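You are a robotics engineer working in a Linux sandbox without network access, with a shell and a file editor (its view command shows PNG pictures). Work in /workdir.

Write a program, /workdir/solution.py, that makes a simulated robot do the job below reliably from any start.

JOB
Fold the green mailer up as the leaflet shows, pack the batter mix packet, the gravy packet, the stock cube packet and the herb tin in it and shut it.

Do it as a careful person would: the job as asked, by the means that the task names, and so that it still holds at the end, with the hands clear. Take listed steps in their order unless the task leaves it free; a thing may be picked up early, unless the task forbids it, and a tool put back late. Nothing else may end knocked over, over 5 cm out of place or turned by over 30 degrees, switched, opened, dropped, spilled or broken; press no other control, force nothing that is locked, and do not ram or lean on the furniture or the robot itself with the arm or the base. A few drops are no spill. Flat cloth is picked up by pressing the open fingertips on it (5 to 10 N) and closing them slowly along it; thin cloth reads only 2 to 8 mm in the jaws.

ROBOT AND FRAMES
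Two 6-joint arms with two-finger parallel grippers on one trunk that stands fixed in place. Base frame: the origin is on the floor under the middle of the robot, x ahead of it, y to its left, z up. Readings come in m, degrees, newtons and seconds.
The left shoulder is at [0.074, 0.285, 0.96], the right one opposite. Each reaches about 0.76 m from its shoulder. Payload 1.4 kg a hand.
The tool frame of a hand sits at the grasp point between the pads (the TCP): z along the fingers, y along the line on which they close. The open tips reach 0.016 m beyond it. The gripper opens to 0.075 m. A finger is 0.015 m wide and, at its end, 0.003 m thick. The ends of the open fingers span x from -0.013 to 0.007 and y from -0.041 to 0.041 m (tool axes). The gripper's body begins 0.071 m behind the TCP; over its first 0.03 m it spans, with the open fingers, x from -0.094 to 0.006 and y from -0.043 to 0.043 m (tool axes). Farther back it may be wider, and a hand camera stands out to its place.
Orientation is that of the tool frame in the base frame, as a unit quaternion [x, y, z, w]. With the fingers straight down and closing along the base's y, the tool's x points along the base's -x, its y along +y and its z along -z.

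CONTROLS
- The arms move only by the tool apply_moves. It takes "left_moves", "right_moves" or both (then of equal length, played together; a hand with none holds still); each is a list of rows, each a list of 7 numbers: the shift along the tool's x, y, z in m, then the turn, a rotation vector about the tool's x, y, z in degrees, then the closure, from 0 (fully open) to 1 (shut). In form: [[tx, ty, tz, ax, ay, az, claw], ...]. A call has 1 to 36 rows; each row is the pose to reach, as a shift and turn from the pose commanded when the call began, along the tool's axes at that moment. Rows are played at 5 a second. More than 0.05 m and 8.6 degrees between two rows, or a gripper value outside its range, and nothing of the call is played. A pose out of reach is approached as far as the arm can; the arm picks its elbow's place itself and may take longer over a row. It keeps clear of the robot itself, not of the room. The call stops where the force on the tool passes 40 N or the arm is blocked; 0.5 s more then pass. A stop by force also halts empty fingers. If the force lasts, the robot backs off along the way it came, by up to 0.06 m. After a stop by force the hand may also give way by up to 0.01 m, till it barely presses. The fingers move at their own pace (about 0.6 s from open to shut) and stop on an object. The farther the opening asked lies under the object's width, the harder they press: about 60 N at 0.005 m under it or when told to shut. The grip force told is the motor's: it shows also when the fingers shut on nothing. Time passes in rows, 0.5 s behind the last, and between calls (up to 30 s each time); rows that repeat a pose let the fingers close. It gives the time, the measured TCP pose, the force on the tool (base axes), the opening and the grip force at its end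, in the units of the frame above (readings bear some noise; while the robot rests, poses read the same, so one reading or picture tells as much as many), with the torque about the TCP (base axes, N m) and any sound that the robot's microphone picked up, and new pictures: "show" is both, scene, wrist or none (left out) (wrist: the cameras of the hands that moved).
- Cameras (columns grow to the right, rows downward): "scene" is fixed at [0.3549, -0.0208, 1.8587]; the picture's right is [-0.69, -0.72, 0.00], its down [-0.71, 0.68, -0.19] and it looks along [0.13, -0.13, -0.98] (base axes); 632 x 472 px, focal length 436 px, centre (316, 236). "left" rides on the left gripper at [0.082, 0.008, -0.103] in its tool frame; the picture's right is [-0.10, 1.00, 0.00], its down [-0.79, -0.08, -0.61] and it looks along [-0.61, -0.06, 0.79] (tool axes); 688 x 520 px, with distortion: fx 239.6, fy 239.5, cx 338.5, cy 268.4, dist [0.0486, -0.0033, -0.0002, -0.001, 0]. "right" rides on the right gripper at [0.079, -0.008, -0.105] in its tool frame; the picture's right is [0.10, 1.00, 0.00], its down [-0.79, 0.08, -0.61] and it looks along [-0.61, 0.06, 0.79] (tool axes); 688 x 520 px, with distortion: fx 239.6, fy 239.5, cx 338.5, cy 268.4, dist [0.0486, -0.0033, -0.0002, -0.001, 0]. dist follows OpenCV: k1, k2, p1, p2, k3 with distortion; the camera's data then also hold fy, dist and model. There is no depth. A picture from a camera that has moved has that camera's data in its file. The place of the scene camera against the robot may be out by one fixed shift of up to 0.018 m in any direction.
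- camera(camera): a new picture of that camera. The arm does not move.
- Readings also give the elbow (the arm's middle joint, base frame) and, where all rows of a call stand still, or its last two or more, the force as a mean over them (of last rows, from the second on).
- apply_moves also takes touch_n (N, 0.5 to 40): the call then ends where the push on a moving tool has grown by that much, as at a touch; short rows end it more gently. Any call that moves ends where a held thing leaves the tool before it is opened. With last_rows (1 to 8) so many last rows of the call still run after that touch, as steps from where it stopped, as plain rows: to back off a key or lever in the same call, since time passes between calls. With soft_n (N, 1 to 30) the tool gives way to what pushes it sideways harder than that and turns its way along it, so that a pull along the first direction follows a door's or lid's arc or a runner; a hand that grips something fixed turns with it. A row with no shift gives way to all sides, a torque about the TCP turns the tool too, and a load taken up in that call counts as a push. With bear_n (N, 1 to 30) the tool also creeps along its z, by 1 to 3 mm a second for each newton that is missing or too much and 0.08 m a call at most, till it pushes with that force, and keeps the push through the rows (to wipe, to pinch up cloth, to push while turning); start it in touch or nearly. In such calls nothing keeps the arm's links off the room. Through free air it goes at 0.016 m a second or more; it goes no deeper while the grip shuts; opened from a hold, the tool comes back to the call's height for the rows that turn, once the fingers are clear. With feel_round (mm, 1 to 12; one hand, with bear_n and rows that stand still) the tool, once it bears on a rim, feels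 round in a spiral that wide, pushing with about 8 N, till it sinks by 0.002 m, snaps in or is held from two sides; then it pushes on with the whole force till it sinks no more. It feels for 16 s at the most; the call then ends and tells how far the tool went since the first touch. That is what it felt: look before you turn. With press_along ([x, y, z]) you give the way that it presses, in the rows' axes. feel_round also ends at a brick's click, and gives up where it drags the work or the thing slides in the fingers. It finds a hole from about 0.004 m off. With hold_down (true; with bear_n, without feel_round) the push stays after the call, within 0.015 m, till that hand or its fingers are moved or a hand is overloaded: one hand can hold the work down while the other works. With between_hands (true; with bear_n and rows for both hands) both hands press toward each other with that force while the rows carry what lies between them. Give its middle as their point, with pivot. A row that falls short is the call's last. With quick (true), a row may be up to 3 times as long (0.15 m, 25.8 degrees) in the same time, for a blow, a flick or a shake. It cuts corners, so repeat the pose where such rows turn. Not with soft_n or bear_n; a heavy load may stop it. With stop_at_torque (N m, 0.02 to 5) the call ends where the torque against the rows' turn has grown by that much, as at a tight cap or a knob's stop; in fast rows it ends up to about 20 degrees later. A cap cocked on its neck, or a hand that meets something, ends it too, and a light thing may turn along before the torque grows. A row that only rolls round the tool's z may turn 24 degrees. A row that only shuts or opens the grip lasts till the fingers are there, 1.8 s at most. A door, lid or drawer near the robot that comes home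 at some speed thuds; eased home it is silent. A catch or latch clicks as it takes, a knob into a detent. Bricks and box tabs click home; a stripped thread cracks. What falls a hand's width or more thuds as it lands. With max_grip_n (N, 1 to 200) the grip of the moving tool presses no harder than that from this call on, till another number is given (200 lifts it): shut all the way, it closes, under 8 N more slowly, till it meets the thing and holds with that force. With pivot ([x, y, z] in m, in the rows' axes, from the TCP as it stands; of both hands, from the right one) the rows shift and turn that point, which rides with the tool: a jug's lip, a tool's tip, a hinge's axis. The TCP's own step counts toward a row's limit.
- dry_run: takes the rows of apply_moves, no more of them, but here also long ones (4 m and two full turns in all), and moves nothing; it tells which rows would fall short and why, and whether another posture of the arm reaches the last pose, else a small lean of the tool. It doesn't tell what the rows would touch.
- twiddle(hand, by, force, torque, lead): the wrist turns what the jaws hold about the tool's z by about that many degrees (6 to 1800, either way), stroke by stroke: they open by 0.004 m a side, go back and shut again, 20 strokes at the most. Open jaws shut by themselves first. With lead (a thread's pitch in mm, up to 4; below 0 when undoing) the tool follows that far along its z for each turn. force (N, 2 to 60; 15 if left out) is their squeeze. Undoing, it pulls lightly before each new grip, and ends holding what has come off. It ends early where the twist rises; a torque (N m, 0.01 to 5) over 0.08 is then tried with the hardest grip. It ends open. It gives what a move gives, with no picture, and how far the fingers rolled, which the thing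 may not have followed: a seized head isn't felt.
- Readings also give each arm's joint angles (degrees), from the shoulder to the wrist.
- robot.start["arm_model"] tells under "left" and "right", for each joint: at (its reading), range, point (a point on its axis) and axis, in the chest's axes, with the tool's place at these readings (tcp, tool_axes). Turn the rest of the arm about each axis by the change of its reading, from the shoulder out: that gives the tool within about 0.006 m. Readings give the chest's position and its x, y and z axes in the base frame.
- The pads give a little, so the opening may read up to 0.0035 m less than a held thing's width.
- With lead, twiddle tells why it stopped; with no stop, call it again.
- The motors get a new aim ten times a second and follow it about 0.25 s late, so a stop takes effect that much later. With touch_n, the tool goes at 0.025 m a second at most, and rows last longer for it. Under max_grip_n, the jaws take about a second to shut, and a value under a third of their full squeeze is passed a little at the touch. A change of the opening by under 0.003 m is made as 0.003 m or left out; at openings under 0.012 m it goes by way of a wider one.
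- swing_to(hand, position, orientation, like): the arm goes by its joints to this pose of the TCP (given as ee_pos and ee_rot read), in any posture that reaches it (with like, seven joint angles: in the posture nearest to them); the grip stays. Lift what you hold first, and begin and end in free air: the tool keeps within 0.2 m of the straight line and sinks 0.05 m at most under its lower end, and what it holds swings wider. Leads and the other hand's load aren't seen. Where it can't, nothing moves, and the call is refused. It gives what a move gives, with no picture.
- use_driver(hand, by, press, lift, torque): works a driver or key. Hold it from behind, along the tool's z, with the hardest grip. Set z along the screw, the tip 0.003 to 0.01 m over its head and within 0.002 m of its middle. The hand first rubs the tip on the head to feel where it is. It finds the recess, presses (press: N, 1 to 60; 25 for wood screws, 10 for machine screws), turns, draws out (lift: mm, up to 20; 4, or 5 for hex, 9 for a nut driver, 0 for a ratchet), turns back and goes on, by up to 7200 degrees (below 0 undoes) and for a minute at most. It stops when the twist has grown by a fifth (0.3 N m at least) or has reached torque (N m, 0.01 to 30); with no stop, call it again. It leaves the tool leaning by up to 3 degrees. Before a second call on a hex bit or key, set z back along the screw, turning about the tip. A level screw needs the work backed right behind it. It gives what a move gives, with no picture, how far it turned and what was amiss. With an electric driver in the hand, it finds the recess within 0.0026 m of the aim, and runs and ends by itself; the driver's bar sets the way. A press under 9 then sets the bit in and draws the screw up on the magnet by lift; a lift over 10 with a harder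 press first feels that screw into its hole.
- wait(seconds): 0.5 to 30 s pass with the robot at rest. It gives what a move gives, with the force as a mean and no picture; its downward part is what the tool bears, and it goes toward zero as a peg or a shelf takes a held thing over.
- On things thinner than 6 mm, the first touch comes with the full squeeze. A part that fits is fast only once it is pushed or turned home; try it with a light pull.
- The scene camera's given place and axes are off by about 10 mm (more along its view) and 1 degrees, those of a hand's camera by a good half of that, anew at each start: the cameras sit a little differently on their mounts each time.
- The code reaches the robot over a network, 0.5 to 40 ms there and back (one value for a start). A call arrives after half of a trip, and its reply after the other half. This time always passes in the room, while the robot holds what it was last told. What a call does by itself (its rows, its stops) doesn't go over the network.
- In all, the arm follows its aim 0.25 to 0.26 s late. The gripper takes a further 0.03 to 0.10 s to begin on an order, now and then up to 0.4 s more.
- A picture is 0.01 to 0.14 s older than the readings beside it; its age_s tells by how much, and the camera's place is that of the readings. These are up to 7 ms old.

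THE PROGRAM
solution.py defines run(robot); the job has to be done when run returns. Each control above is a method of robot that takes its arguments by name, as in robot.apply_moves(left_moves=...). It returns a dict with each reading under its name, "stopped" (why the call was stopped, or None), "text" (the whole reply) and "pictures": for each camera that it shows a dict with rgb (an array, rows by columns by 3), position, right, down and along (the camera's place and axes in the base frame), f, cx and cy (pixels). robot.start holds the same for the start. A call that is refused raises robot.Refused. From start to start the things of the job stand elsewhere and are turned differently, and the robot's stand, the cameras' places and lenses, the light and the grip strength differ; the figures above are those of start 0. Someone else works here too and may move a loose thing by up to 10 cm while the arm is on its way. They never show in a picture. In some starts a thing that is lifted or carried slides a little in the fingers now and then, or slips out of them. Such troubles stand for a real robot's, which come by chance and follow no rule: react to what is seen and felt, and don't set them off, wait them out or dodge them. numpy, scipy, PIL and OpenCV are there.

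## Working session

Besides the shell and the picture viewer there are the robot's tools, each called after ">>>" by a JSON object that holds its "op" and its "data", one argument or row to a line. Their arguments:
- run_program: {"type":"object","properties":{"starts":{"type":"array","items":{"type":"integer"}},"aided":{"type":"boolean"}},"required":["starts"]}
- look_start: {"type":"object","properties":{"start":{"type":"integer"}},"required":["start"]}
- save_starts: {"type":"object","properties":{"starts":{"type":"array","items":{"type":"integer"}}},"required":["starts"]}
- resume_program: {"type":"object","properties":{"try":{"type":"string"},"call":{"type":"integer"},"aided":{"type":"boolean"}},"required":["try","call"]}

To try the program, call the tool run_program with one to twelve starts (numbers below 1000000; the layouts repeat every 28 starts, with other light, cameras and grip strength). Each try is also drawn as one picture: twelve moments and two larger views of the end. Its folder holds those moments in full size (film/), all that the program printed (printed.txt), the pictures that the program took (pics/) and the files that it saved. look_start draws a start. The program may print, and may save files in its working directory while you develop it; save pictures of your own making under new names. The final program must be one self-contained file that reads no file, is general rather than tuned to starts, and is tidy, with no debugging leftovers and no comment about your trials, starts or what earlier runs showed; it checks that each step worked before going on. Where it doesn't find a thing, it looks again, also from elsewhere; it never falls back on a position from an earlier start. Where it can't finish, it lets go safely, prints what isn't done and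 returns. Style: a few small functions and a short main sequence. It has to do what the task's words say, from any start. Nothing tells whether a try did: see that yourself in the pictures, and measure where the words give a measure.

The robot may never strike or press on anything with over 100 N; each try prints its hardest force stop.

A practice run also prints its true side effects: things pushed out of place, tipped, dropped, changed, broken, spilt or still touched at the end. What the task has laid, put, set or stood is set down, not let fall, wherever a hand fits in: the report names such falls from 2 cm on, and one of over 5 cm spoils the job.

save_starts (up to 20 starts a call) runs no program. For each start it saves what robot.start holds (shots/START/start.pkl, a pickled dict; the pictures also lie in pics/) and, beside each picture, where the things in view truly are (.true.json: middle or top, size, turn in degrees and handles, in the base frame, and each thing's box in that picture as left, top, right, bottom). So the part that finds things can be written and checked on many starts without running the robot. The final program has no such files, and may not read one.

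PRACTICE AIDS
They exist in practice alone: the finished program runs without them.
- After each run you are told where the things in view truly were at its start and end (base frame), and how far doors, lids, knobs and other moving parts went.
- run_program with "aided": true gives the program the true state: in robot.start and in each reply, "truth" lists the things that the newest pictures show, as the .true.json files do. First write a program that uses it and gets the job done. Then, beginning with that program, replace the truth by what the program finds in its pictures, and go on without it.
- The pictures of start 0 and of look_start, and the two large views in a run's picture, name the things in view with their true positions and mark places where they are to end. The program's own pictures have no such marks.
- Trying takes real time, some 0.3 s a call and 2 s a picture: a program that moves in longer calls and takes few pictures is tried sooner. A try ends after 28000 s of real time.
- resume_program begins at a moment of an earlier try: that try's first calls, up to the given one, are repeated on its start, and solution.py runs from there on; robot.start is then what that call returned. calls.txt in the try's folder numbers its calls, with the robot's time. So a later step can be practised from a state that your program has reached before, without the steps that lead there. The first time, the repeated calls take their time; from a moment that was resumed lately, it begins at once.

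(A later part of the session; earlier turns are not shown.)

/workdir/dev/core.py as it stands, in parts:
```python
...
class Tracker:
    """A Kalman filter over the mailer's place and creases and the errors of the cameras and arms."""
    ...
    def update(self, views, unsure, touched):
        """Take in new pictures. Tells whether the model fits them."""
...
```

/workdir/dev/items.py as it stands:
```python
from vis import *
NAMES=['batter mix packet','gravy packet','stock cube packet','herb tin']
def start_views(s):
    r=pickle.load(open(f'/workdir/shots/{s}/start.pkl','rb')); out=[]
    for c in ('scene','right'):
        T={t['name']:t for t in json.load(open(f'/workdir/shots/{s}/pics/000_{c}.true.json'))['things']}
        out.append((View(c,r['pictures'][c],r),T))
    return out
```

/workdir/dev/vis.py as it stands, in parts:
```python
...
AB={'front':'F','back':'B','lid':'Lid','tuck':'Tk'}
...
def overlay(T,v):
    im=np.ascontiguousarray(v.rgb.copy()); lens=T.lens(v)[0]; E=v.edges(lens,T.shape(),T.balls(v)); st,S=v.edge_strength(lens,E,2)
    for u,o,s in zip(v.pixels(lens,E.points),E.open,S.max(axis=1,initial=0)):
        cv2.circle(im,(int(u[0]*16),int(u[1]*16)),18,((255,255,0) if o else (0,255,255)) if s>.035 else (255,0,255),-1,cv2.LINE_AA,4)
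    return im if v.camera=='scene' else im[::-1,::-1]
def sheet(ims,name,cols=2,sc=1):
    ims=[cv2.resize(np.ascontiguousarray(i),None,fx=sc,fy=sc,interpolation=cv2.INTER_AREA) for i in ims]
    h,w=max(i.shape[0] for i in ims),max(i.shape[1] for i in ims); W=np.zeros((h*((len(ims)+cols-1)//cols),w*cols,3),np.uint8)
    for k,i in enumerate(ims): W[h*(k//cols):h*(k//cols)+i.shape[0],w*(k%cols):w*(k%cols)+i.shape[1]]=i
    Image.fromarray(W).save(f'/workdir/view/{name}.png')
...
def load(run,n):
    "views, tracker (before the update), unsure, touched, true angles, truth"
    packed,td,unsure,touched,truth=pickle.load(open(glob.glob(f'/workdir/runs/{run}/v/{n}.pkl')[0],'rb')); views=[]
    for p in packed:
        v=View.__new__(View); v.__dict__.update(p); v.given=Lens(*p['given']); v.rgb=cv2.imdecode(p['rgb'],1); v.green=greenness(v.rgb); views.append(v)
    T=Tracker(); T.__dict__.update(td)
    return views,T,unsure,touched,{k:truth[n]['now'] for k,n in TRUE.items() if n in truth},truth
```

```bash
cd /workdir; grep -v '^     #' runs/120_start13/log.txt | cut -c1-190
```

```text
#748 LOOK slr 0.73 at(385 51 -90) err(-1 1 0)
== #748 carry_to_spot 0 t=981 real=1601
#750 LOOK l 0.65 d(2 3 1) err(-1 2 0)
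#753 grip_front l(-39 -65 42) e(1 2 0) F(0 0 1) g38 
#754 grip l(-39 -65 42) e(1 2 0) F(0 -1 1) g2 M+(0 3 0 t0)
#755 grip_front l(-39 -65 42) e(1 2 0) F(1 1 6) g2 
#765 carry_to_spot l(-170 -69 42) e(-1 -3 -1) F(1 0 -3) g2 M+(-129 -7 0 t0) batte(360 201 15 -93 0) gravy(415 142 14 -91 0) stock(418 226 14 -91 0) herb (360 132 25 87 25) 
#773 LOOK slr 0.74 at(381 180 -91) err(-1 1 -1)
== #773 fold_flaps right 0 t=1013 real=1658
#775 LOOK l 0.74 d(0 1 0) err(-1 2 -1)
#777 grip_front l(-78 -66 44) e(2 0 3) F(1 0 4) g38 
#778 grip l(-79 -64 43) e(1 2 1) F(0 -1 4) g3 M+(-1 3 -2 t0)
#779 grip_front l(-80 -64 43) e(0 3 1) F(-2 2 11) g3 
#781 LOOK r 0.85 d(0 2 -1) err(-2 2 0)
#782 fold_flap r(131 94 130) e(2 -3 0) F(-1 0 1) g0 
#792 fold_flap r(62 66 131) e(1 -2 -2) F(3 -4 0) g0 
#794 fold_flap r(110 33 126) e(5 6 -4) F(-2 2 0) g0 
#795 fold_flap r(135 8 196) e(1 0 -1) F(-2 -1 0) g0 
#803 LOOK slr 0.71 at(387 185 -90) err(-1 3 0) RW~88/84
== #803 fold_flaps left 0 t=1059 real=1759
#805 LOOK r 0.79 d(2 0 0) err(-1 4 0)
#807 grip_front r(73 -66 44) e(-1 0 3) F(1 0 0) g38 
#808 grip r(73 -66 44) e(-1 1 2) F(0 0 2) g3 M+(1 2 0 t0)
#809 grip_front r(74 -67 43) e(0 1 1) F(-2 1 9) g3 
#811 LOOK l 0.88 d(-4 -1 -1) err(-6 2 -1)
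#812 fold_flap l(-129 100 130) e(-2 -2 1) F(-1 0 1) g0 
#822 fold_flap l(-63 71 130) e(-1 0 -2) F(-1 -4 0) g0 
#824 fold_flap l(-110 34 125) e(-5 3 -5) F(1 -1 0) g0 
#825 fold_flap l(-127 8 196) e(-1 3 -4) F(0 0 -1) g0 
#833 LOOK slr 0.73 at(390 181 -91) err(0 1 0) LW~93/94
== #833 STEP fold the tuck flap and shut the lid t=1094 real=1851
== #833 swing_lid_shut 0 t=1094 real=1851
== #833 crease_tuck 0 t=1094 real=1851
#835 LOOK r 0.81 d(2 0 0) err(0 2 0)
#837 press_on<hold_right_wall r(108 21 72) e(3 -4 -6) F(2 -1 0) g0 
#840 press_on<hold_right_wall r(107 27 61) e(2 2 -7) F(1 0 1) g0 
#841 press_on<hold_right_wall r(151 -3 -4) e(46 -28 -72) F(2 1 8) g0 
#843 LOOK l 0.73 d(-1 6 0) err(-5 1 0)
#847 crease_tuck l(10 66 212) e(0 2 2) F(0 1 1) g52 
#848 grip l(9 67 211) e(-1 2 1) F(0 2 3) g2 M+(1 2 0 t0) Lid=2 Tk=7 batte(368 202 14 -92 0) gravy(425 143 13 -90 0) herb (370 131 24 88 24)
#855 crease_tuck l(9 65 195) e(-1 -2 -2) F(-2 -3 4) g2 Lid=-1 Tk=83 
#857 crease_tuck l(9 62 204) e(-1 2 1) F(1 0 1) g2 Tk=56 
#860 withdraw<crease_tuck l(-7 13 247) e(0 5 8) F(1 1 1) g30 Tk=46 
#861 withdraw<crease_tuck r(119 18 32) e(14 -12 -36) F(0 -1 -1) g0 
#867 LOOK slr 0.75 at(392 179 -90) err(0 0 1) Tk~7/46
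== #867 crease_tuck 1 t=1140 real=1915
#869 LOOK r 0.72 d(2 0 1) err(1 1 0)
#871 press_on<hold_right_wall r(105 26 79) e(0 1 1) F(0 0 1) g0 
#874 press_on<hold_right_wall r(111 23 58) e(6 -2 -10) F(0 1 1) g0 
#875 press_on<hold_right_wall r(150 -2 -4) e(45 -27 -72) F(2 1 9) g0 
#877 LOOK l 0.72 d(0 5 0) err(-5 1 0)
#881 crease_tuck l(8 68 214) e(-2 4 5) F(-2 1 4) g52 M+(43 19 -8 t0) Lid=5 Tk=69 batte(385 160 14 -100 0) gravy(433 94 13 -98 0) stock(445 178 12 -98 0) herb (377 89 24 80 23) 
#882 grip l(11 68 214) e(1 4 5) F(-1 0 1) g0 Lid=2 Tk=49
#889 crease_tuck l(12 65 198) e(2 -1 1) F(0 0 3) g0 Lid=7 Tk=91 
#891 crease_tuck l(9 65 210) e(-1 5 6) F(1 0 0) g0 Tk=62 
#894 withdraw<crease_tuck l(-8 14 250) e(-1 5 10) F(1 0 1) g30 Lid=2 Tk=52 
#895 withdraw<crease_tuck r(125 15 26) e(20 -16 -42) F(0 -1 -1) g0 M+(-25 3 2 t0) batte(390 184 14 -98 0) gravy(440 119 13 -96 0) stock(450 205 12 -96 0) herb (383 111 23 82 22) 
#896 withdraw<crease_tuck r(105 38 144) e(0 8 1) F(1 0 -2) g0 M+(-11 10 5 t0) Lid=-1 batte(398 194 14 -93 0) gravy(452 133 13 -93 0) stock(456 220 12 -92 0) herb (395 121 13 86 0) 
#901 LOOK slr 0.81 at(422 174 -91) err(1 3 0) Tk~50/51 RFe~82/90
#903 LOOK r 0.85 d(1 1 1) err(0 3 0)
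#905 press_on<hold_right_wall r(105 27 79) e(0 2 1) F(-1 0 1) g0 
#908 press_on<hold_right_wall r(111 23 56) e(6 -2 -12) F(1 0 1) g0 
#909 press_on<hold_right_wall r(147 -3 -4) e(42 -28 -72) F(1 1 10) g0 
#910 travel<approach l(27 89 251) e(2 -1 0) F(-2 -3 -1) g64 IK!4
#911 LOOK l 0.97 d(-3 3 -1) err(-3 1 0)
#913 swing_lid_shut l(24 81 220) e(-1 3 -1) F(1 4 1) g64 
#920 swing_lid_shut l(24 81 171) e(-1 9 -1) F(-1 -4 3) g64 Tk=140 
   !#921 stopped stopped in row 8 (left hand): the held thing left the tool; the commanded pose is now the measured one
#922 swing_lid_shut l(17 36 140) e(-8 -8 -18) F(0 5 1) g38 M+(-4 -8 0 t0) Lid=2 Tk=144 batte(391 197 14 -93 0) gravy(445 136 14 -93 0) stock(449 224 12 -92 0) herb (388 124 13 87 0) 
#923 swing_lid_shut l(16 -31 106) e(-9 1 6) F(-1 -3 8) g37 M+(1 -29 -3 t0) Lid=40 Tk=146 RW=87 batte(361 199 14 -96 0) gravy(413 136 14 -95 0) stock(421 224 12 -94 0) herb (356 125 13 84 0) 
#924 swing_lid_shut l(26 -18 95) e(1 39 12) F(-2 0 9) g60 M+(-1 23 -8 t0) Lid=46 Tk=141 batte(389 199 14 -104 0) gravy(431 127 13 -103 0) stock(452 215 12 -103 0) herb (372 125 13 76 0) 
#925 swing_lid_shut l(23 -32 77) e(-2 34 10) F(-1 2 11) g75 M+(1 -3 1 t0) Lid=64 Tk=130 
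#926 withdraw<swing_lid_shut l(25 -32 79) e(0 34 12) F(-2 2 4) g75 
#927 withdraw<swing_lid_shut l(23 -61 141) e(-2 5 -1) F(-1 1 0) g75 M+(2 -14 0 t0) Lid=36 Tk=89 batte(372 201 14 -104 0) gravy(413 129 13 -103 0) stock(435 217 12 -103 0) herb (355 127 13 76
#928 withdraw<swing_lid_shut r(117 14 29) e(15 -14 -39) F(0 0 -1) g0 
#929 withdraw<swing_lid_shut r(100 36 144) e(-2 7 1) F(1 -1 -1) g0 M+(-2 0 0 t0) 
#930 travel<stand_back l(-173 -14 169) e(-3 -4 -1) F(2 -2 0) g12 M+(-3 0 -1 t0) batte(373 205 14 -105 0) gravy(414 133 13 -104 0) herb (356 131 13 76 0) 
#934 LOOK slr 0.75 at(391 179 -102) err(0 1 0) Lid~85/35 Tk~98/88 RFe~82/90
== #934 END t=1232 real=2054
```

View /workdir/runs/120_start13/film.png

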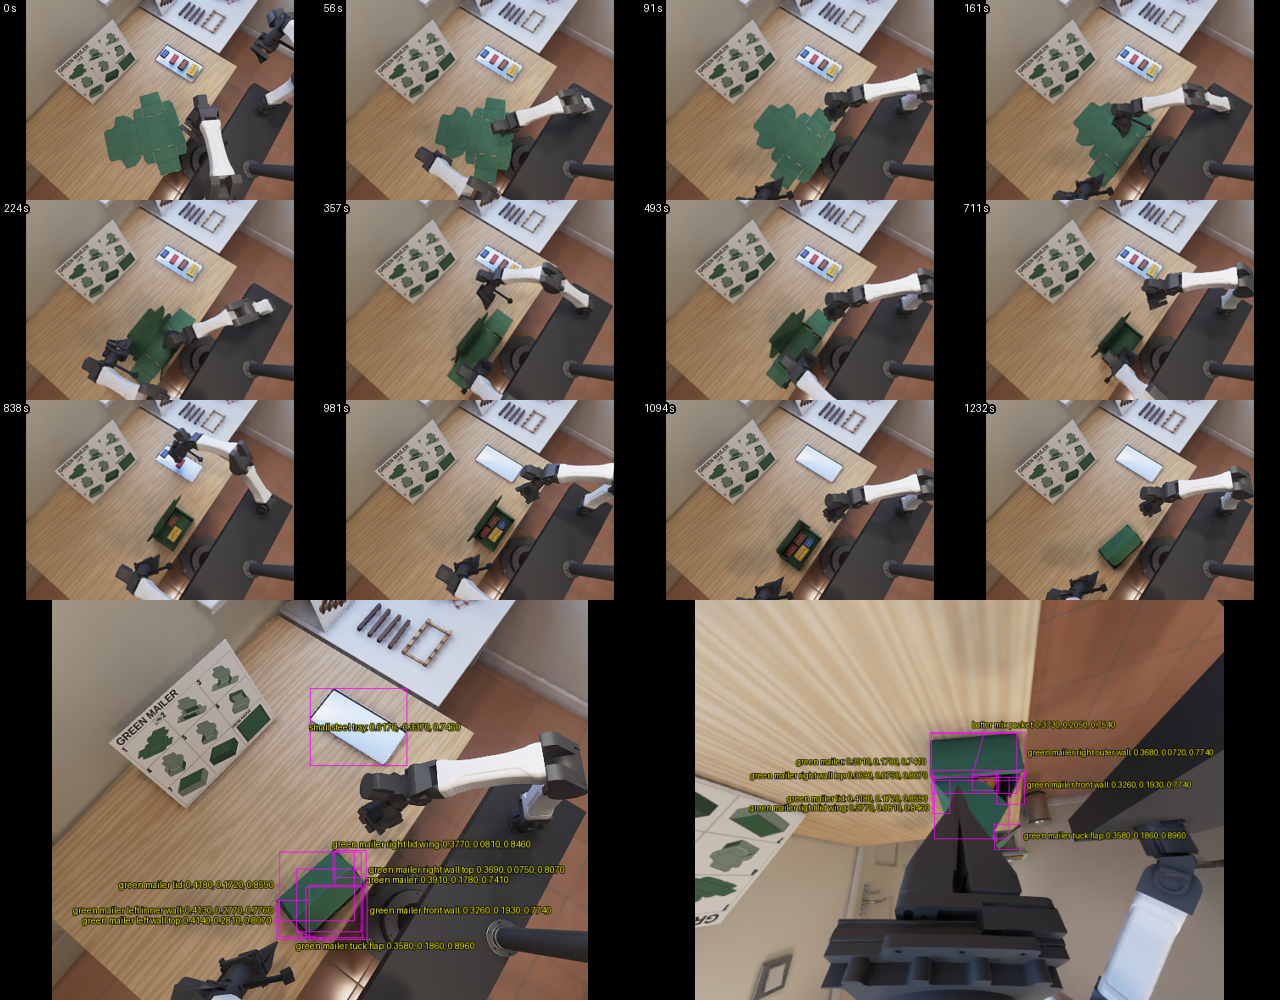

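```bash
cd /workdir/dev; cat relook.py; python3 - <<'E'
from vis import *
ims=[]
for n in (867,934):
    views,T,unsure,touched,true,truth=load('120_start13',n)
    ag=Tracker.agreement
    def spy(s,v,c,f):
        r=ag(s,v,c,f); print(c,round(s[c][0]),round(r[0],1),' '.join(f"{x[c]}:{y:.0f}" for x,y in zip(f[1:],r[1:]))); return r
    Tracker.agreement=spy
    T.update(views,unsure,touched); Tracker.agreement=ag
    ims+=[overlay(T,v) for v in views]
sheet(ims,'a',3,0.8)
E
```

```text
"re-run saved full looks: relook.py RUNGLOB"
from vis import *
for d in sorted(glob.glob('/workdir/runs/'+sys.argv[1])):
    for n in sorted(int(os.path.basename(p)[:-4]) for p in glob.glob(d+'/v/*.pkl')):
        views,T,unsure,touched,A,truth=load(os.path.basename(d),n)
        if not unsure or (len(sys.argv)>2 and not re.search(sys.argv[2],' '.join(unsure))): continue
        t=time.time(); T.update(views,unsure,touched)
        print(d[-11:],n,' '.join(f"{AB[k]}~{T[k][0]:.0f}/{A.get(k,999):.0f}"+('!!' if abs(T[k][0]-A.get(k,999))>8 else '') for k in unsure),f'{time.time()-t:.1f}s')
tuck 46 6.6 -50:-19 -46:-19 -42:-19 -38:-18 -34:-18 -30:-19 -26:-20 -22:-19 -18:-18 -14:-18 -10:-17 -6:-7 -2:12 2:-3 6:-4 10:-3 14:-3 18:-13 22:-13 26:-13 30:-13 34:-9 38:8 42:4 46:7 50:3 54:0 58:-4 62:-7 66:-6 70:-6 74:-6 78:-6 82:-6 86:-7 90:-7 94:-7 98:-8 102:-8 106:-8 110:-3 114:-2 118:-1
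lid 85 17.5 -50:-112 -46:-106 -42:-107 -38:-116 -34:-121 -30:-117 -26:-120 -22:-112 -18:-105 -14:-98 -10:-90 -6:-84 -2:-74 2:-41 6:-34 10:-35 14:-31 18:-23 22:-12 26:-2 30:3 34:1 38:-1 42:-10 46:-16 50:-22 54:-32 58:-33 62:-29 66:-29 70:-28 74:-16 78:7 82:26 86:18 90:14 94:15 98:22 102:15 106:6 110:-2 114:-3 118:-5
tuck 98 0.0 -50:-34 -46:-35 -42:-35 -38:-35 -34:-35 -30:-36 -26:-36 -22:-36 -18:-36 -14:-36 -10:-37 -6:-37 -2:-37 2:-37 6:-37 10:-37 14:-38 18:-38 22:-38 26:-38 30:-38 34:-38 38:-37 42:-37 46:-36 50:-36 54:-28 58:-24 62:-24 66:-24 70:-24 74:-23 78:-22 82:-9 86:-8 90:0 94:0 98:0 102:0 106:0 110:0 114:0 118:0
```

View /workdir/view/a.png

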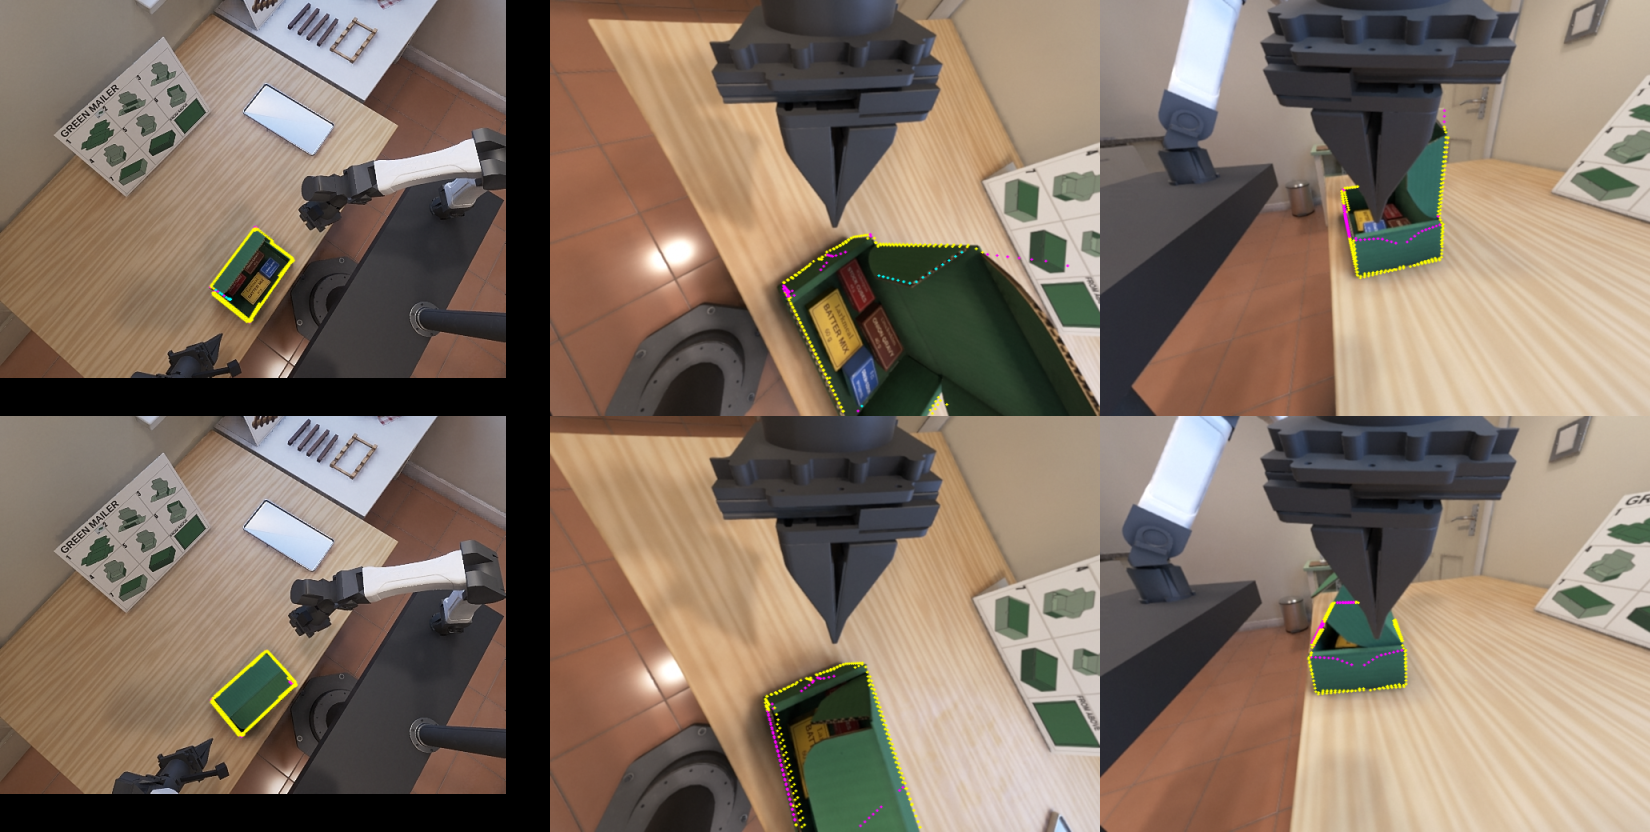

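```bash
cd /workdir; awk '/== #198/,/== #385/' runs/119_start12/log.txt | cut -c1-170; awk '/== #225/,/== #272/' runs/119_start13/log.txt | cut -c1-170
```

```text
== #198 fold_flaps right 0 t=293 real=401
#200 LOOK l 0.88 d(0 1 0) err(1 6 0)
#202 grip_front l(-81 -66 40) e(-1 2 -2) F(0 0 1) g38 
#203 grip l(-81 -66 39) e(-1 2 -2) F(-1 0 1) g2 M+(0 2 -1 t0) LFe=-24
#204 grip_front l(-82 -67 39) e(-2 1 -3) F(-1 -1 9) g2 
#206 LOOK r 0.92 d(6 1 -1) err(0 9 0)
#207 fold_flap r(129 -116 19) e(7 -3 -5) F(2 -1 0) g0 
#215 fold_flap r(70 -39 27) e(1 3 1) F(4 0 1) g0 LFe=-21 RFe=152 
#217 fold_flap r(116 -25 21) e(2 -1 -6) F(-2 2 0) g0 RFe=103 
#218 fold_flap r(137 -23 103) e(-4 2 3) F(-3 1 0) g0 RFe=88 
#220 LOOK r 0.93 d(-3 -3 3) err(1 5 0)
#221 fold_flap r(132 104 20) e(3 -7 -4) F(2 -3 1) g0 
#229 fold_flap r(72 45 25) e(3 2 0) F(5 -3 0) g0 B=76 RBe=148 
#231 fold_flap r(118 28 20) e(4 3 -7) F(-1 1 0) g0 RFe=70 RBe=85 
#232 fold_flap r(141 11 95) e(-1 4 0) F(-1 2 0) g0 
#240 LOOK slr 0.85 at(370 244 -91) err(2 6 0) RFe~73/70 RBe~88/85
== #240 fold_flaps right 1 t=355 real=517
#242 LOOK l 0.87 d(0 1 0) err(2 6 0)
#244 grip_front l(-79 -67 42) e(1 1 0) F(0 0 2) g38 
#245 grip l(-80 -66 42) e(0 2 0) F(0 -1 1) g2 M+(0 3 0 t0)
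#246 grip_front l(-81 -66 41) e(-1 1 0) F(1 0 10) g2 
#248 LOOK r 0.93 d(2 0 0) err(-1 8 1)
#249 fold_flap r(155 -50 20) e(8 -7 -7) F(1 -1 0) g0 
#257 fold_flap r(69 -43 27) e(1 1 1) F(3 0 1) g0 RFe=156 
#259 fold_flap r(116 -25 21) e(2 -1 -6) F(-3 1 0) g0 RFe=102 
#260 fold_flap r(137 -22 99) e(-4 2 0) F(-2 1 0) g0 RFe=92 
#268 LOOK slr 0.82 at(372 243 -91) err(1 5 1) RFe~98/92
== #268 fold_flaps left 0 t=394 real=582
#270 LOOK r 0.91 d(2 4 -2) err(1 5 1)
#272 grip_front r(73 -67 42) e(-1 0 1) F(-1 0 0) g38 
#273 grip r(72 -67 42) e(-2 0 1) F(0 0 1) g2
#274 grip_front r(74 -68 40) e(0 -1 -2) F(-1 0 9) g2 
#276 LOOK l 0.99 d(0 -2 0) err(2 5 1)
#277 fold_flap l(-125 -115 26) e(2 -5 2) F(0 0 1) g0 
#285 fold_flap l(-68 -39 28) e(1 3 2) F(-1 1 0) g0 M+(0 2 0 t0) LFe=154 
#287 fold_flap l(-112 -23 25) e(2 1 -2) F(1 -1 1) g0 LFe=96 
#288 fold_flap l(-124 -22 101) e(0 2 -5) F(-1 -1 -1) g0 LFe=89 
#290 LOOK l 0.93 d(-2 -1 0) err(1 4 0)
#291 fold_flap l(-144 123 33) e(-14 7 9) F(-2 2 1) g0 M+(4 4 -2 t0) LBe=-3 
#302 fold_flap l(-71 53 34) e(-2 6 5) F(0 0 1) g0 B=42 
#304 fold_flap l(-119 32 31) e(-5 2 -3) F(1 -1 0) g0 
#305 fold_flap l(-135 1 98) e(-1 -2 -3) F(0 1 0) g0 
#308 withdraw<fold_flaps r(68 -66 120) e(-6 3 3) F(0 -1 0) g30 M+(-1 -2 0 t0) LBe=-5 
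#313 LOOK slr 0.58 at(377 239 -93) err(2 4 1) B~57/42 LFe~89/89 LBe~-12/-5 RFe~100/91
== #313 fold_flaps left 1 t=450 real=692
#315 LOOK r 0.69 d(1 2 -1) err(2 4 1)
#317 grip_front r(73 -69 41) e(-1 -1 0) F(0 0 0) g38 RFe=90 
#318 grip r(72 -69 41) e(-2 -1 0) F(-1 -1 1) g2
#319 grip_front r(74 -69 39) e(0 -2 -2) F(1 0 11) g2 
#321 LOOK l 0.93 d(-3 -1 0) err(1 3 0)
#322 fold_flap l(-134 150 27) e(-1 2 3) F(2 -3 1) g0 
#332 fold_flap l(-72 72 40) e(-5 6 7) F(-1 -2 1) g0 Lid=-0 LBe=153 
#334 fold_flap l(-118 55 46) e(-4 3 -2) F(2 -1 0) g0 LBe=89 
#335 fold_flap l(-136 25 112) e(-2 0 -4) F(0 0 -1) g0 
#338 withdraw<fold_flaps r(67 -62 121) e(-7 4 4) F(0 0 0) g30 RFe=83 
#343 LOOK slr 0.91 at(375 238 -92) err(1 4 1) LBe~88/88 RFe~100/83
== #343 STEP fold the side walls t=487 real=764
== #343 fold_side right 0 t=487 real=764
== #343 crease_side right 0 t=487 real=764
#345 LOOK l 0.93 d(-1 0 -1) err(1 4 1)
#347 grip_front l(-46 -67 41) e(-1 1 0) F(0 0 1) g38 
#348 grip l(-46 -67 41) e(-1 1 0) F(0 0 2) g2 M+(1 2 1 t0)
#349 grip_front l(-47 -67 40) e(-2 0 -1) F(1 -1 14) g2 
#351 LOOK r 0.89 d(2 -1 2) err(4 6 0)
#353 crease_side r(261 -33 11) e(0 2 1) F(2 -1 2) g0 
#356 tip_up l(-41 -56 86) e(1 -4 1) F(1 -2 0) g2 M+(1 -2 0 t20) B=44 
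#358 crease_side r(226 -33 6) e(4 2 -2) F(4 -2 1) g0 M+(-3 -1 0 t19) 
#359 crease_side r(221 -34 22) e(1 1 -3) F(1 -1 -2) g0 l(-48 -77 40) e(-6 -4 -1) F(-1 0 14) g2 M+(0 -3 0 t0) RO=10 RT=8 RI=7 
#366 crease_side r(135 -10 105) e(1 0 -3) F(1 -2 0) g29 RFe=89 RO=82 RT=6 RI=5 
#367 crease_side r(251 -29 128) e(1 1 -2) F(1 0 0) g0 RO=40 RT=1 RI=1 
#370 LOOK sr 0.82 at(371 240 -92) err(0 4 1) RFe~102/89 RO~43/40
== #370 set_back right 0 t=526 real=858
#372 LOOK r 0.91 d(-1 -1 2) err(0 3 1)
#373 set_back r(136 163 57) e(6 0 -5) F(3 -3 1) g0 
#381 set_back r(132 82 108) e(2 -1 -4) F(2 1 -1) g0 M+(-3 3 2 t3) F=92 RW=2 
#382 set_back r(201 97 128) e(1 3 -4) F(0 2 0) g0 F=89 B=63 
#385 LOOK sr 0.82 at(374 241 -91) err(0 3 0) B~63/63 RFe~104/89
== #385 set_back right 1 t=543 real=906
== #225 fold_flaps right 0 t=320 real=427
#227 LOOK l 0.85 d(0 0 -1) err(0 6 0)
#229 grip_front l(-80 -65 41) e(0 2 0) F(0 1 1) g38 
#230 grip l(-80 -65 41) e(0 3 0) F(0 -2 1) g3 M+(0 4 0 t0)
#231 grip_front l(-82 -66 41) e(-2 2 -1) F(-1 -2 10) g3 
#233 LOOK r 0.94 d(3 -2 0) err(-2 8 0)
#234 fold_flap r(124 -119 19) e(10 -4 -5) F(2 -1 1) g0 
#247 fold_flap r(69 -40 28) e(0 2 1) F(3 -2 2) g0 RFe=153 
#249 fold_flap r(116 -25 25) e(2 -1 -3) F(-1 2 0) g0 RFe=90 
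#250 fold_flap r(140 -22 98) e(-2 2 -2) F(0 0 -1) g0 
#252 LOOK r 0.95 d(-2 -4 0) err(1 4 1)
#253 fold_flap r(128 106 20) e(4 -6 -4) F(2 -3 0) g0 
#261 fold_flap r(72 44 22) e(3 1 -2) F(3 -1 0) g0 B=77 RBe=142 
#263 fold_flap r(118 28 22) e(4 3 -3) F(0 0 -1) g0 RFe=72 RBe=81 
#264 fold_flap r(139 12 98) e(-3 6 4) F(-2 1 0) g0 
#272 LOOK slr 0.92 at(387 178 -91) err(0 5 0) RFe~76/72 RBe~85/81
== #272 fold_flaps right 1 t=386 real=566
```

```bash
cd /workdir/dev; python3 - <<'E'
from vis import *
ims=[]
for n in (268,290,313,385):
    views,T,unsure,touched,true,truth=load('119_start12',n)
    T.update(views,unsure,touched)
    print(n,{AB[k]:(round(T[k][0]),round(true.get(k,999))) for k in ('back','lid','left wing','right wing','left back ear','right back ear','tuck')})
    ims+=[overlay(T,v) for v in views]
sheet(ims,'a',3,0.7)
E
sed -n 286,304p /workdir/runs/119_start12/calls.txt | cut -c1-200
```

```text
268 {'B': (75, 75), 'Lid': (0, 1), 'LW': (27, 26), 'RW': (0, 0), 'LBe': (-18, -16), 'RBe': (88, 85), 'Tk': (0, 0)}
290 {'B': (75, 75), 'Lid': (0, 1), 'LW': (27, 26), 'RW': (0, 0), 'LBe': (-16, -16), 'RBe': (87, 85), 'Tk': (1, 0)}
313 {'B': (57, 42), 'Lid': (1, 1), 'LW': (27, 26), 'RW': (0, 0), 'LBe': (-12, -5), 'RBe': (87, 85), 'Tk': (0, 0)}
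385 {'B': (63, 63), 'Lid': (0, 0), 'LW': (27, 26), 'RW': (0, 1), 'LBe': (93, 88), 'RBe': (87, 85), 'Tk': (0, 0)}
286 417.2 s wait
287 418.5 s apply_moves
288 419.8 s apply_moves
289 424.0 s apply_moves
290 424.0 s camera
291 425.5 s apply_moves
292 426.4 s apply_moves
293 427.3 s apply_moves
294 428.2 s apply_moves
295 429.2 s apply_moves
296 430.1 s apply_moves
297 431.0 s apply_moves
298 431.9 s apply_moves
299 432.9 s apply_moves
300 433.8 s apply_moves
301 434.7 s apply_moves
302 435.4 s apply_moves
303 438.9 s wait
304 440.9 s apply_moves
```

View /workdir/view/a.png

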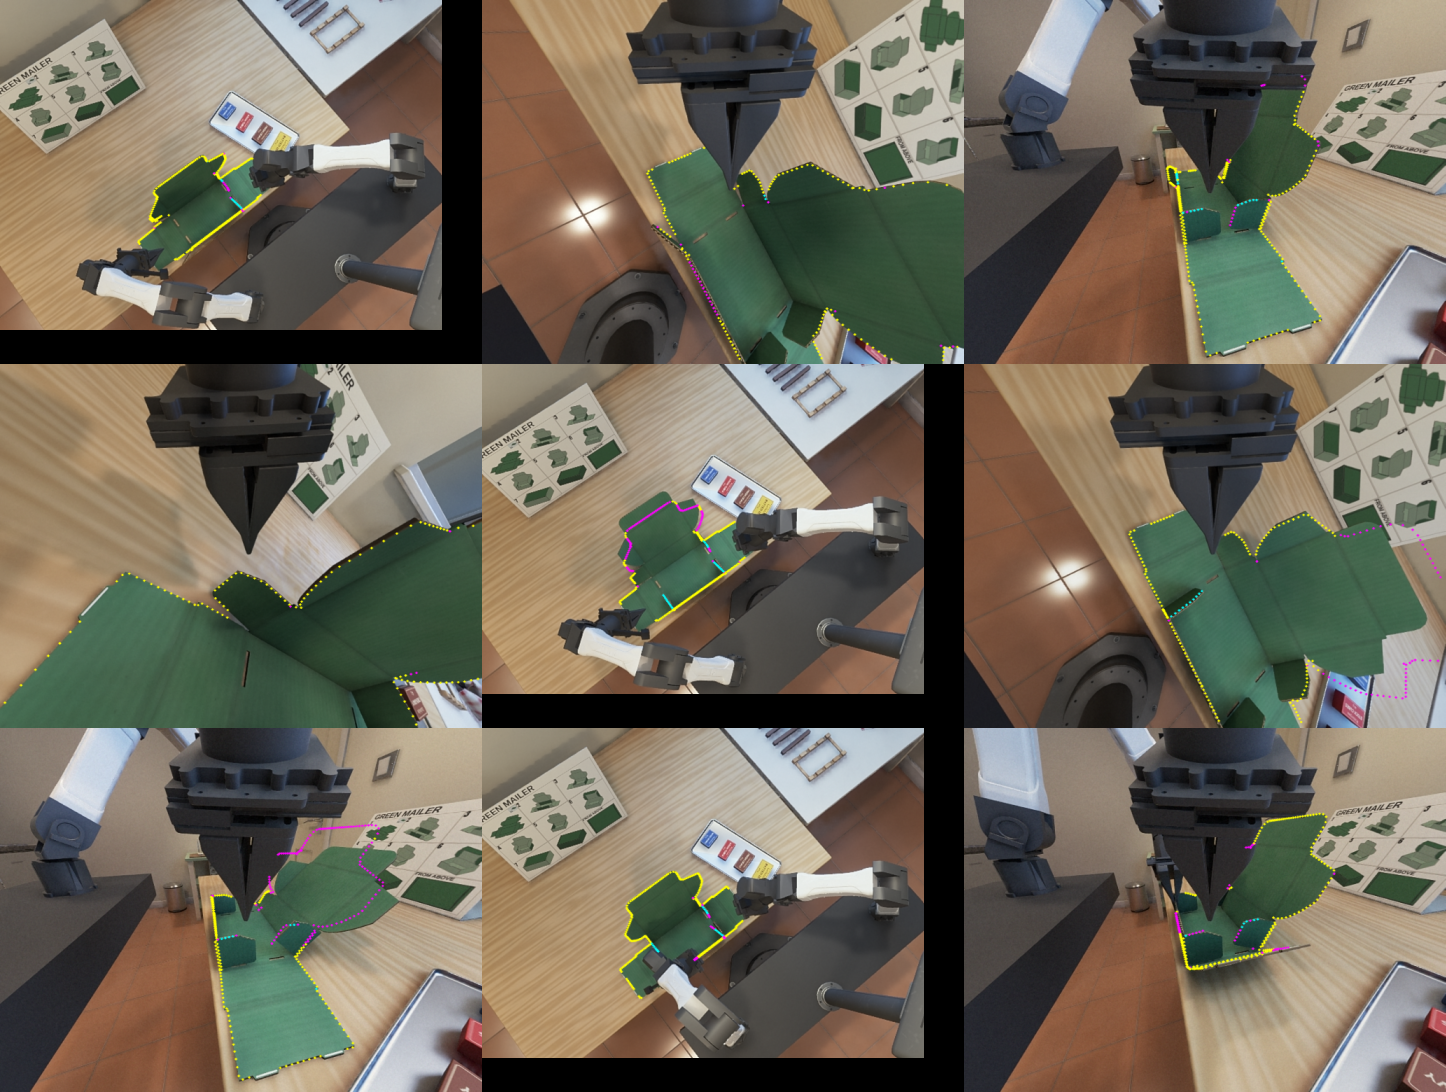

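```bash
cd /workdir; awk '/== #38 lift/,/== #109/' runs/119_start3/log.txt | cut -c1-190 | grep -v press_on; awk '/== #420/,/== #440/' runs/119_start3/log.txt | cut -c1-190;  awk '/== #15 /,/== #93/' runs/119_start7/log.txt | cut -c1-190 | grep -v touch_down
```

```text
== #38 lift_front_edge 0 t=53 real=59
#40 LOOK r 0.88 d(-1 0 -1) err(-3 -1 0)
#48 LOOK l 0.87 d(0 1 0) err(-5 -1 0)
#49 touch_down l(-31 -140 15) e(-1 0 1) F(0 0 1) g75 
#52 touch_down l(-30 -139 0) e(0 1 0) F(0 2 1) g75 
#53 lift_front_edge l(-32 -119 1) e(-2 9 1) F(-2 -14 1) g75 r(22 28 -4) e(1 -7 -7) F(0 11 20) g0 M+(-1 5 -2 t0) 
#54 lift_front_edge l(-10 -32 65) e(20 70 15) F(-1 -1 -1) g75 r(24 24 -4) e(3 -11 -7) F(2 5 22) g0 M+(0 -4 -1 t0) 
#55 lift_front_edge l(-32 -143 35) e(-2 3 0) F(1 1 -1) g75 r(25 27 -4) e(4 -8 -7) F(2 0 22) g0 
#56 lift_front_edge l(-27 -130 80) e(3 8 0) F(0 -1 0) g75 
#59 LOOK sl 0.94 at(366 192 -90) err(-3 -1 0) F~0/0
== #59 lift_front_edge 1 t=89 real=103
#61 LOOK l 0.89 d(0 1 0) err(-4 0 0)
#62 touch_down l(-30 -144 15) e(0 -4 1) F(-1 -1 1) g75 
#65 touch_down l(-31 -144 0) e(-1 -4 0) F(1 -2 8) g75 
#66 lift_front_edge l(-35 -116 2) e(-5 12 2) F(-2 -15 -1) g75 r(25 20 -4) e(4 -14 -7) F(2 12 22) g0 M+(0 8 -3 t0) 
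#67 lift_front_edge l(-9 -29 69) e(21 73 18) F(0 -2 0) g75 r(27 23 -4) e(5 -11 -7) F(2 5 22) g0 F=10 
#68 lift_front_edge l(-34 -142 34) e(-4 4 -1) F(0 2 0) g75 r(27 27 -3) e(5 -6 -6) F(1 0 22) g0 
#69 lift_front_edge l(-29 -131 78) e(1 7 -2) F(1 1 0) g75 
#72 LOOK sl 0.95 at(375 192 -93) err(-3 -1 0) F~9/10
== #72 lift_front_edge 2 t=114 real=140
#74 LOOK l 0.89 d(0 0 0) err(-4 -1 0)
#75 touch_down l(-29 -141 13) e(1 -1 -1) F(1 1 2) g75 
#78 touch_down l(-29 -141 0) e(1 -1 0) F(2 0 6) g75 
#79 lift_front_edge l(-29 -121 1) e(1 7 1) F(-2 -19 3) g75 r(24 12 -4) e(5 -14 -7) F(2 13 23) g0 
   !#80 GAP 4
#80 lift_front_edge l(-17 -49 59) e(13 53 8) F(0 -4 -1) g75 r(25 15 -4) e(6 -10 -7) F(2 5 22) g0 M+(0 2 0 t0) F=105 
#81 lift_front_edge l(-33 -144 34) e(-3 2 -1) F(0 1 0) g75 r(25 20 -3) e(6 -6 -6) F(2 1 22) g0 F=56 
#82 lift_front_edge l(-29 -127 82) e(1 11 2) F(0 0 0) g75 
#85 LOOK sl 0.97 at(374 193 -93) err(-5 0 0) F~57/56
#87 LOOK l 0.93 d(0 -1 0) err(-5 0 0)
#89 raise_front l(-28 -110 45) e(1 1 0) F(0 1 1) g75 
#90 raise_front l(-24 -73 48) e(4 28 4) F(0 -4 1) g75 F=80 
#100 raise_front l(-32 -23 30) e(-2 -3 0) F(-1 -7 13) g75 F=148 LFe=-28 RFe=-28 
#102 raise_front l(-27 -93 100) e(1 0 -1) F(1 -1 0) g75 F=86 LFe=-16 RFe=-16 
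#103 withdraw<raise_front r(17 26 5) e(-2 0 2) F(0 1 2) g0 M+(-3 1 0 t0) 
#109 LOOK slr 0.92 at(377 195 -93) err(-3 -1 0) F~85/86 LFe~-16/-16 RFe~-16/-16
== #109 STEP fold the back wall t=178 real=231
== #420 crease_side left 0 t=607 real=1117
#422 LOOK l 0.88 d(1 0 0) err(-2 -2 0)
#424 crease_side l(-263 -34 8) e(-1 1 -2) F(1 -1 0) g0 IK!1
#427 tip_up r(47 -52 84) e(3 -1 0) F(1 -3 -1) g2 M+(7 1 0 t20) 
#429 crease_side l(-221 -35 8) e(1 0 -1) F(-3 2 -1) g0 M+(0 -1 0 t20) 
   !#430 stopped stopped in row 7 (right hand): the force on the tool passed its limit at 40 N (the readings are from after the
#430 crease_side l(-218 -39 25) e(0 0 0) F(-1 -1 0) g0 r(49 -69 39) e(0 0 0) F(3 -1 1) g2 F=91 LO=12 LT=6 LI=6 
#432 withdraw<let_go l(-271 -39 86) e(0 0 -4) F(0 0 0) g0 LT=-0 LI=0 IK!9
#435 withdraw<let_go r(83 -64 118) e(-1 2 -2) F(-1 1 0) g30 LO=0 
#440 LOOK slr 0.85 at(373 188 -91) err(-3 -2 -1) LO~-1/0 RBe~82/90
== #440 crease_side left 1 t=633 real=1173
== #15 STEP lay it within reach t=26 real=22
== #15 slide_blank 0 t=26 real=22
#20 LOOK slr 0.91 at(460 275 -142) err(9 3 0)
#25 slide_blank l(-176 -74 0) e(-10 -10 0) F(-3 -3 4) g0 r(177 73 3) e(11 9 1) F(6 3 3) g0 
#38 slide_blank l(65 -144 -1) e(0 -2 0) F(-2 1 1) g0 r(169 198 1) e(-1 1 -1) F(-1 -1 1) g0 M+(48 -26 15 t0) 
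#39 slide_blank l(67 -159 4) e(1 0 0) F(0 1 -2) g0 r(167 215 2) e(-2 1 -2) F(-1 0 -1) g0 
#40 slide_blank l(68 -163 60) e(1 0 0) F(1 0 0) g0 r(170 218 54) e(2 -1 -6) F(0 0 -1) g0 
#45 LOOK slr 0.15 0.95 at(410 251 -127) err(9 2 0)
== #45 slide_blank 1 t=62 real=72
#50 LOOK slr 0.91 at(411 251 -127) err(10 2 0)
#55 slide_blank l(-179 -75 -2) e(-13 -11 0) F(-6 -2 5) g0 r(172 65 2) e(6 1 1) F(5 0 4) g0 
#65 slide_blank l(-18 -127 -3) e(4 2 0) F(-2 1 0) g0 r(160 174 4) e(-6 1 3) F(2 -2 5) g0 M+(87 -28 34 t0) 
#66 slide_blank l(-25 -143 4) e(0 3 0) F(-1 1 -1) g0 r(163 189 5) e(-6 -1 1) F(0 0 0) g0 M+(3 2 0 t0) 
#67 slide_blank l(-27 -147 58) e(-2 4 -2) F(0 0 -1) g0 r(167 193 57) e(-3 0 -3) F(0 0 -1) g0 
#72 LOOK slr 0.98 at(380 164 -92) err(9 3 1)
== #72 slide_blank 2 t=93 real=116
#77 LOOK slr 0.93 at(380 164 -92) err(9 3 1)
#82 slide_blank l(-168 61 0) e(-2 -3 1) F(-2 5 3) g0 r(174 -72 -1) e(8 -8 0) F(4 -4 4) g0 M+(5 -7 2 t0) 
#86 slide_blank l(-187 55 -1) e(-2 -6 0) F(-5 2 2) g0 r(160 -53 -1) e(7 0 0) F(8 -4 2) g0 M+(-13 9 4 t0) herb (437 -168 14 -94 0) 
#87 slide_blank l(-200 71 2) e(-3 -1 -2) F(2 -4 1) g0 r(168 -57 0) e(3 8 -4) F(-2 2 -1) g0 
#88 slide_blank l(-202 79 59) e(-1 4 -1) F(1 0 -1) g0 r(172 -61 56) e(4 6 -4) F(0 0 -1) g0 
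#93 LOOK slr 0.96 at(382 172 -86) err(9 3 1)
== #93 STEP fold the front wall t=118 real=148
```

```bash
cd /workdir; for d in runs/1[01]*_start*; do [ -f $d/log.txt ] && awk -v d=$(basename $d) '/^== .* lift_front_edge/{n++; k=0} /^#[0-9]+ lift_front_edge/{k++; if(k==1){match($0,/F\([^)]*\)/); s=s " " substr($0,RSTART,RLENGTH)}} /LOOK sl .*F~/{match($0,/F~[-0-9\/]*/); s=s " " substr($0,RSTART,RLENGTH)} END{if(n) print d, s}' $d/log.txt; done | cut -c1-150
```

```text
110_start13  F(0 -5 1) F~36/38
110_start20  F(1 -7 7) F~15/18 F(0 -5 5) F~60/61
110_start21  F(1 -7 4) F~2/0 F(0 -6 3) F~3/0
110_start7  F(1 -6 1) F~8/0 F(2 -5 3) F~7/0
111_start7  F(0 -1 0) F(0 -1 0)
112_start7  F(-2 -15 1) F~9/8 F(-2 -15 2) F~45/45
113_start13  F(-3 -17 0) F~22/25
113_start21  F(2 -20 4) F~24/24
113_start35  F(2 -20 3) F~21/23
114_start13  F(-2 -17 0) F~28/30
114_start20  F(-1 -15 1) F~10/11 F(0 -16 2) F~44/46
114_start21  F(1 -21 1) F~25/25
114_start35  F(1 -20 -1) F~21/24
115_start0  F(-1 -16 2) F~5/0 F(-3 -16 0) F~16/18
115_start13  F(-2 -16 0) F~19/23
115_start20  F(-1 -16 -1) F~5/0 F(-1 -17 0) F~16/18 F(1 -17 6) F~44/46
115_start7  F(-3 -16 0) F~9/8 F(-2 -16 2) F~55/56
119_start12  F(-1 -16 0) F~20/24
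119_start13  F(-3 -15 0) F~23/26
119_start3  F(-2 -14 1) F~0/0 F(-2 -15 -1) F~9/10 F(-2 -19 3) F~57/56
119_start7  F(1 -22 2) F~23/24
```

```bash
cd /workdir/dev; python3 - <<'E'
from items import *
L=pickle.load(open('layouts.pkl','rb')); print(type(L), list(L[0].keys())[:12] if isinstance(L[0],dict) else L[0])
for s in range(28):
    T=L[s]
    try: print(s,' '.join(f"{n[:2]}({T[n]['centre'][0]*1000:.0f},{T[n]['centre'][1]*1000:.0f},{T[n]['yaw']:.0f})" for n in NAMES if n in T))
    except Exception as e: print(s,e)
E
```

```text
<class 'dict'> ['m', 'tray', 'items']
0 
1 
2 
3 
4 
5 
6 
7 
8 
9 
10 
11 
12 
13 
14 
15 
16 
17 
18 
19 
20 
21 
22 
23 
24 
25 
26 
27 
```

```bash
cd /workdir/dev; python3 - <<'E'
import pickle
L=pickle.load(open('layouts.pkl','rb')); print(L[0])
E
```

```text
{'m': (0.436, 0.118, -87.0), 'tray': (0.48, -0.32, 44), 'items': {'batter mix packet': (0.554, -0.396, -133.0), 'gravy packet': (0.502, -0.343, -138.0), 'stock cube packet': (0.45, -0.29, -134.0), 'herb tin': (0.399, -0.238, -139.0)}}
```

```bash
cd /workdir/dev; python3 - <<'E'
import pickle
L=pickle.load(open('layouts.pkl','rb'))
for s in range(28):
    it=sorted(L[s]['items'].items(),key=lambda kv:-kv[1][1])
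    if it[0][1][1]>-0.2: print(s,' '.join(f"{n[:2]}({v[0]*1000:.0f},{v[1]*1000:.0f},{v[2]:.0f})" for n,v in it))
E
```

```text
2 he(490,-189,-160) st(519,-257,-155) gr(548,-325,-159) ba(578,-393,-154)
3 ba(499,-105,-40) gr(448,-158,-46) st(397,-212,-41) he(347,-266,-47)
5 ba(492,-162,-18) gr(465,-231,-23) st(438,-300,-19) he(412,-369,-24)
6 ba(295,-181,42) gr(341,-239,37) st(388,-296,41) he(434,-354,36)
7 he(437,-164,-95) st(511,-167,-90) gr(585,-170,-94) ba(659,-172,-89)
10 he(676,-45,109) st(608,-73,114) gr(539,-101,110) ba(471,-130,115)
12 he(609,-43,105) st(539,-66,110) gr(468,-89,106) ba(398,-112,111)
14 ba(460,-140,11) gr(471,-213,6) st(481,-287,10) he(491,-360,5)
15 ba(256,-169,54) gr(313,-216,49) st(370,-263,53) he(428,-310,48)
18 ba(574,-131,-86) gr(500,-132,-91) st(426,-133,-87) he(352,-133,-92)
20 ba(244,-121,-1) gr(239,-195,-7) st(233,-269,-2) he(227,-343,-8)
22 ba(523,-160,16) gr(540,-232,11) st(558,-304,15) he(575,-376,10)
24 ba(427,-160,16) gr(443,-232,11) st(460,-305,15) he(477,-377,10)
25 ba(385,-156,80) gr(457,-172,75) st(529,-188,79) he(602,-204,74)
27 ba(325,-185,-17) gr(299,-254,-22) st(274,-324,-18) he(248,-393,-23)
```

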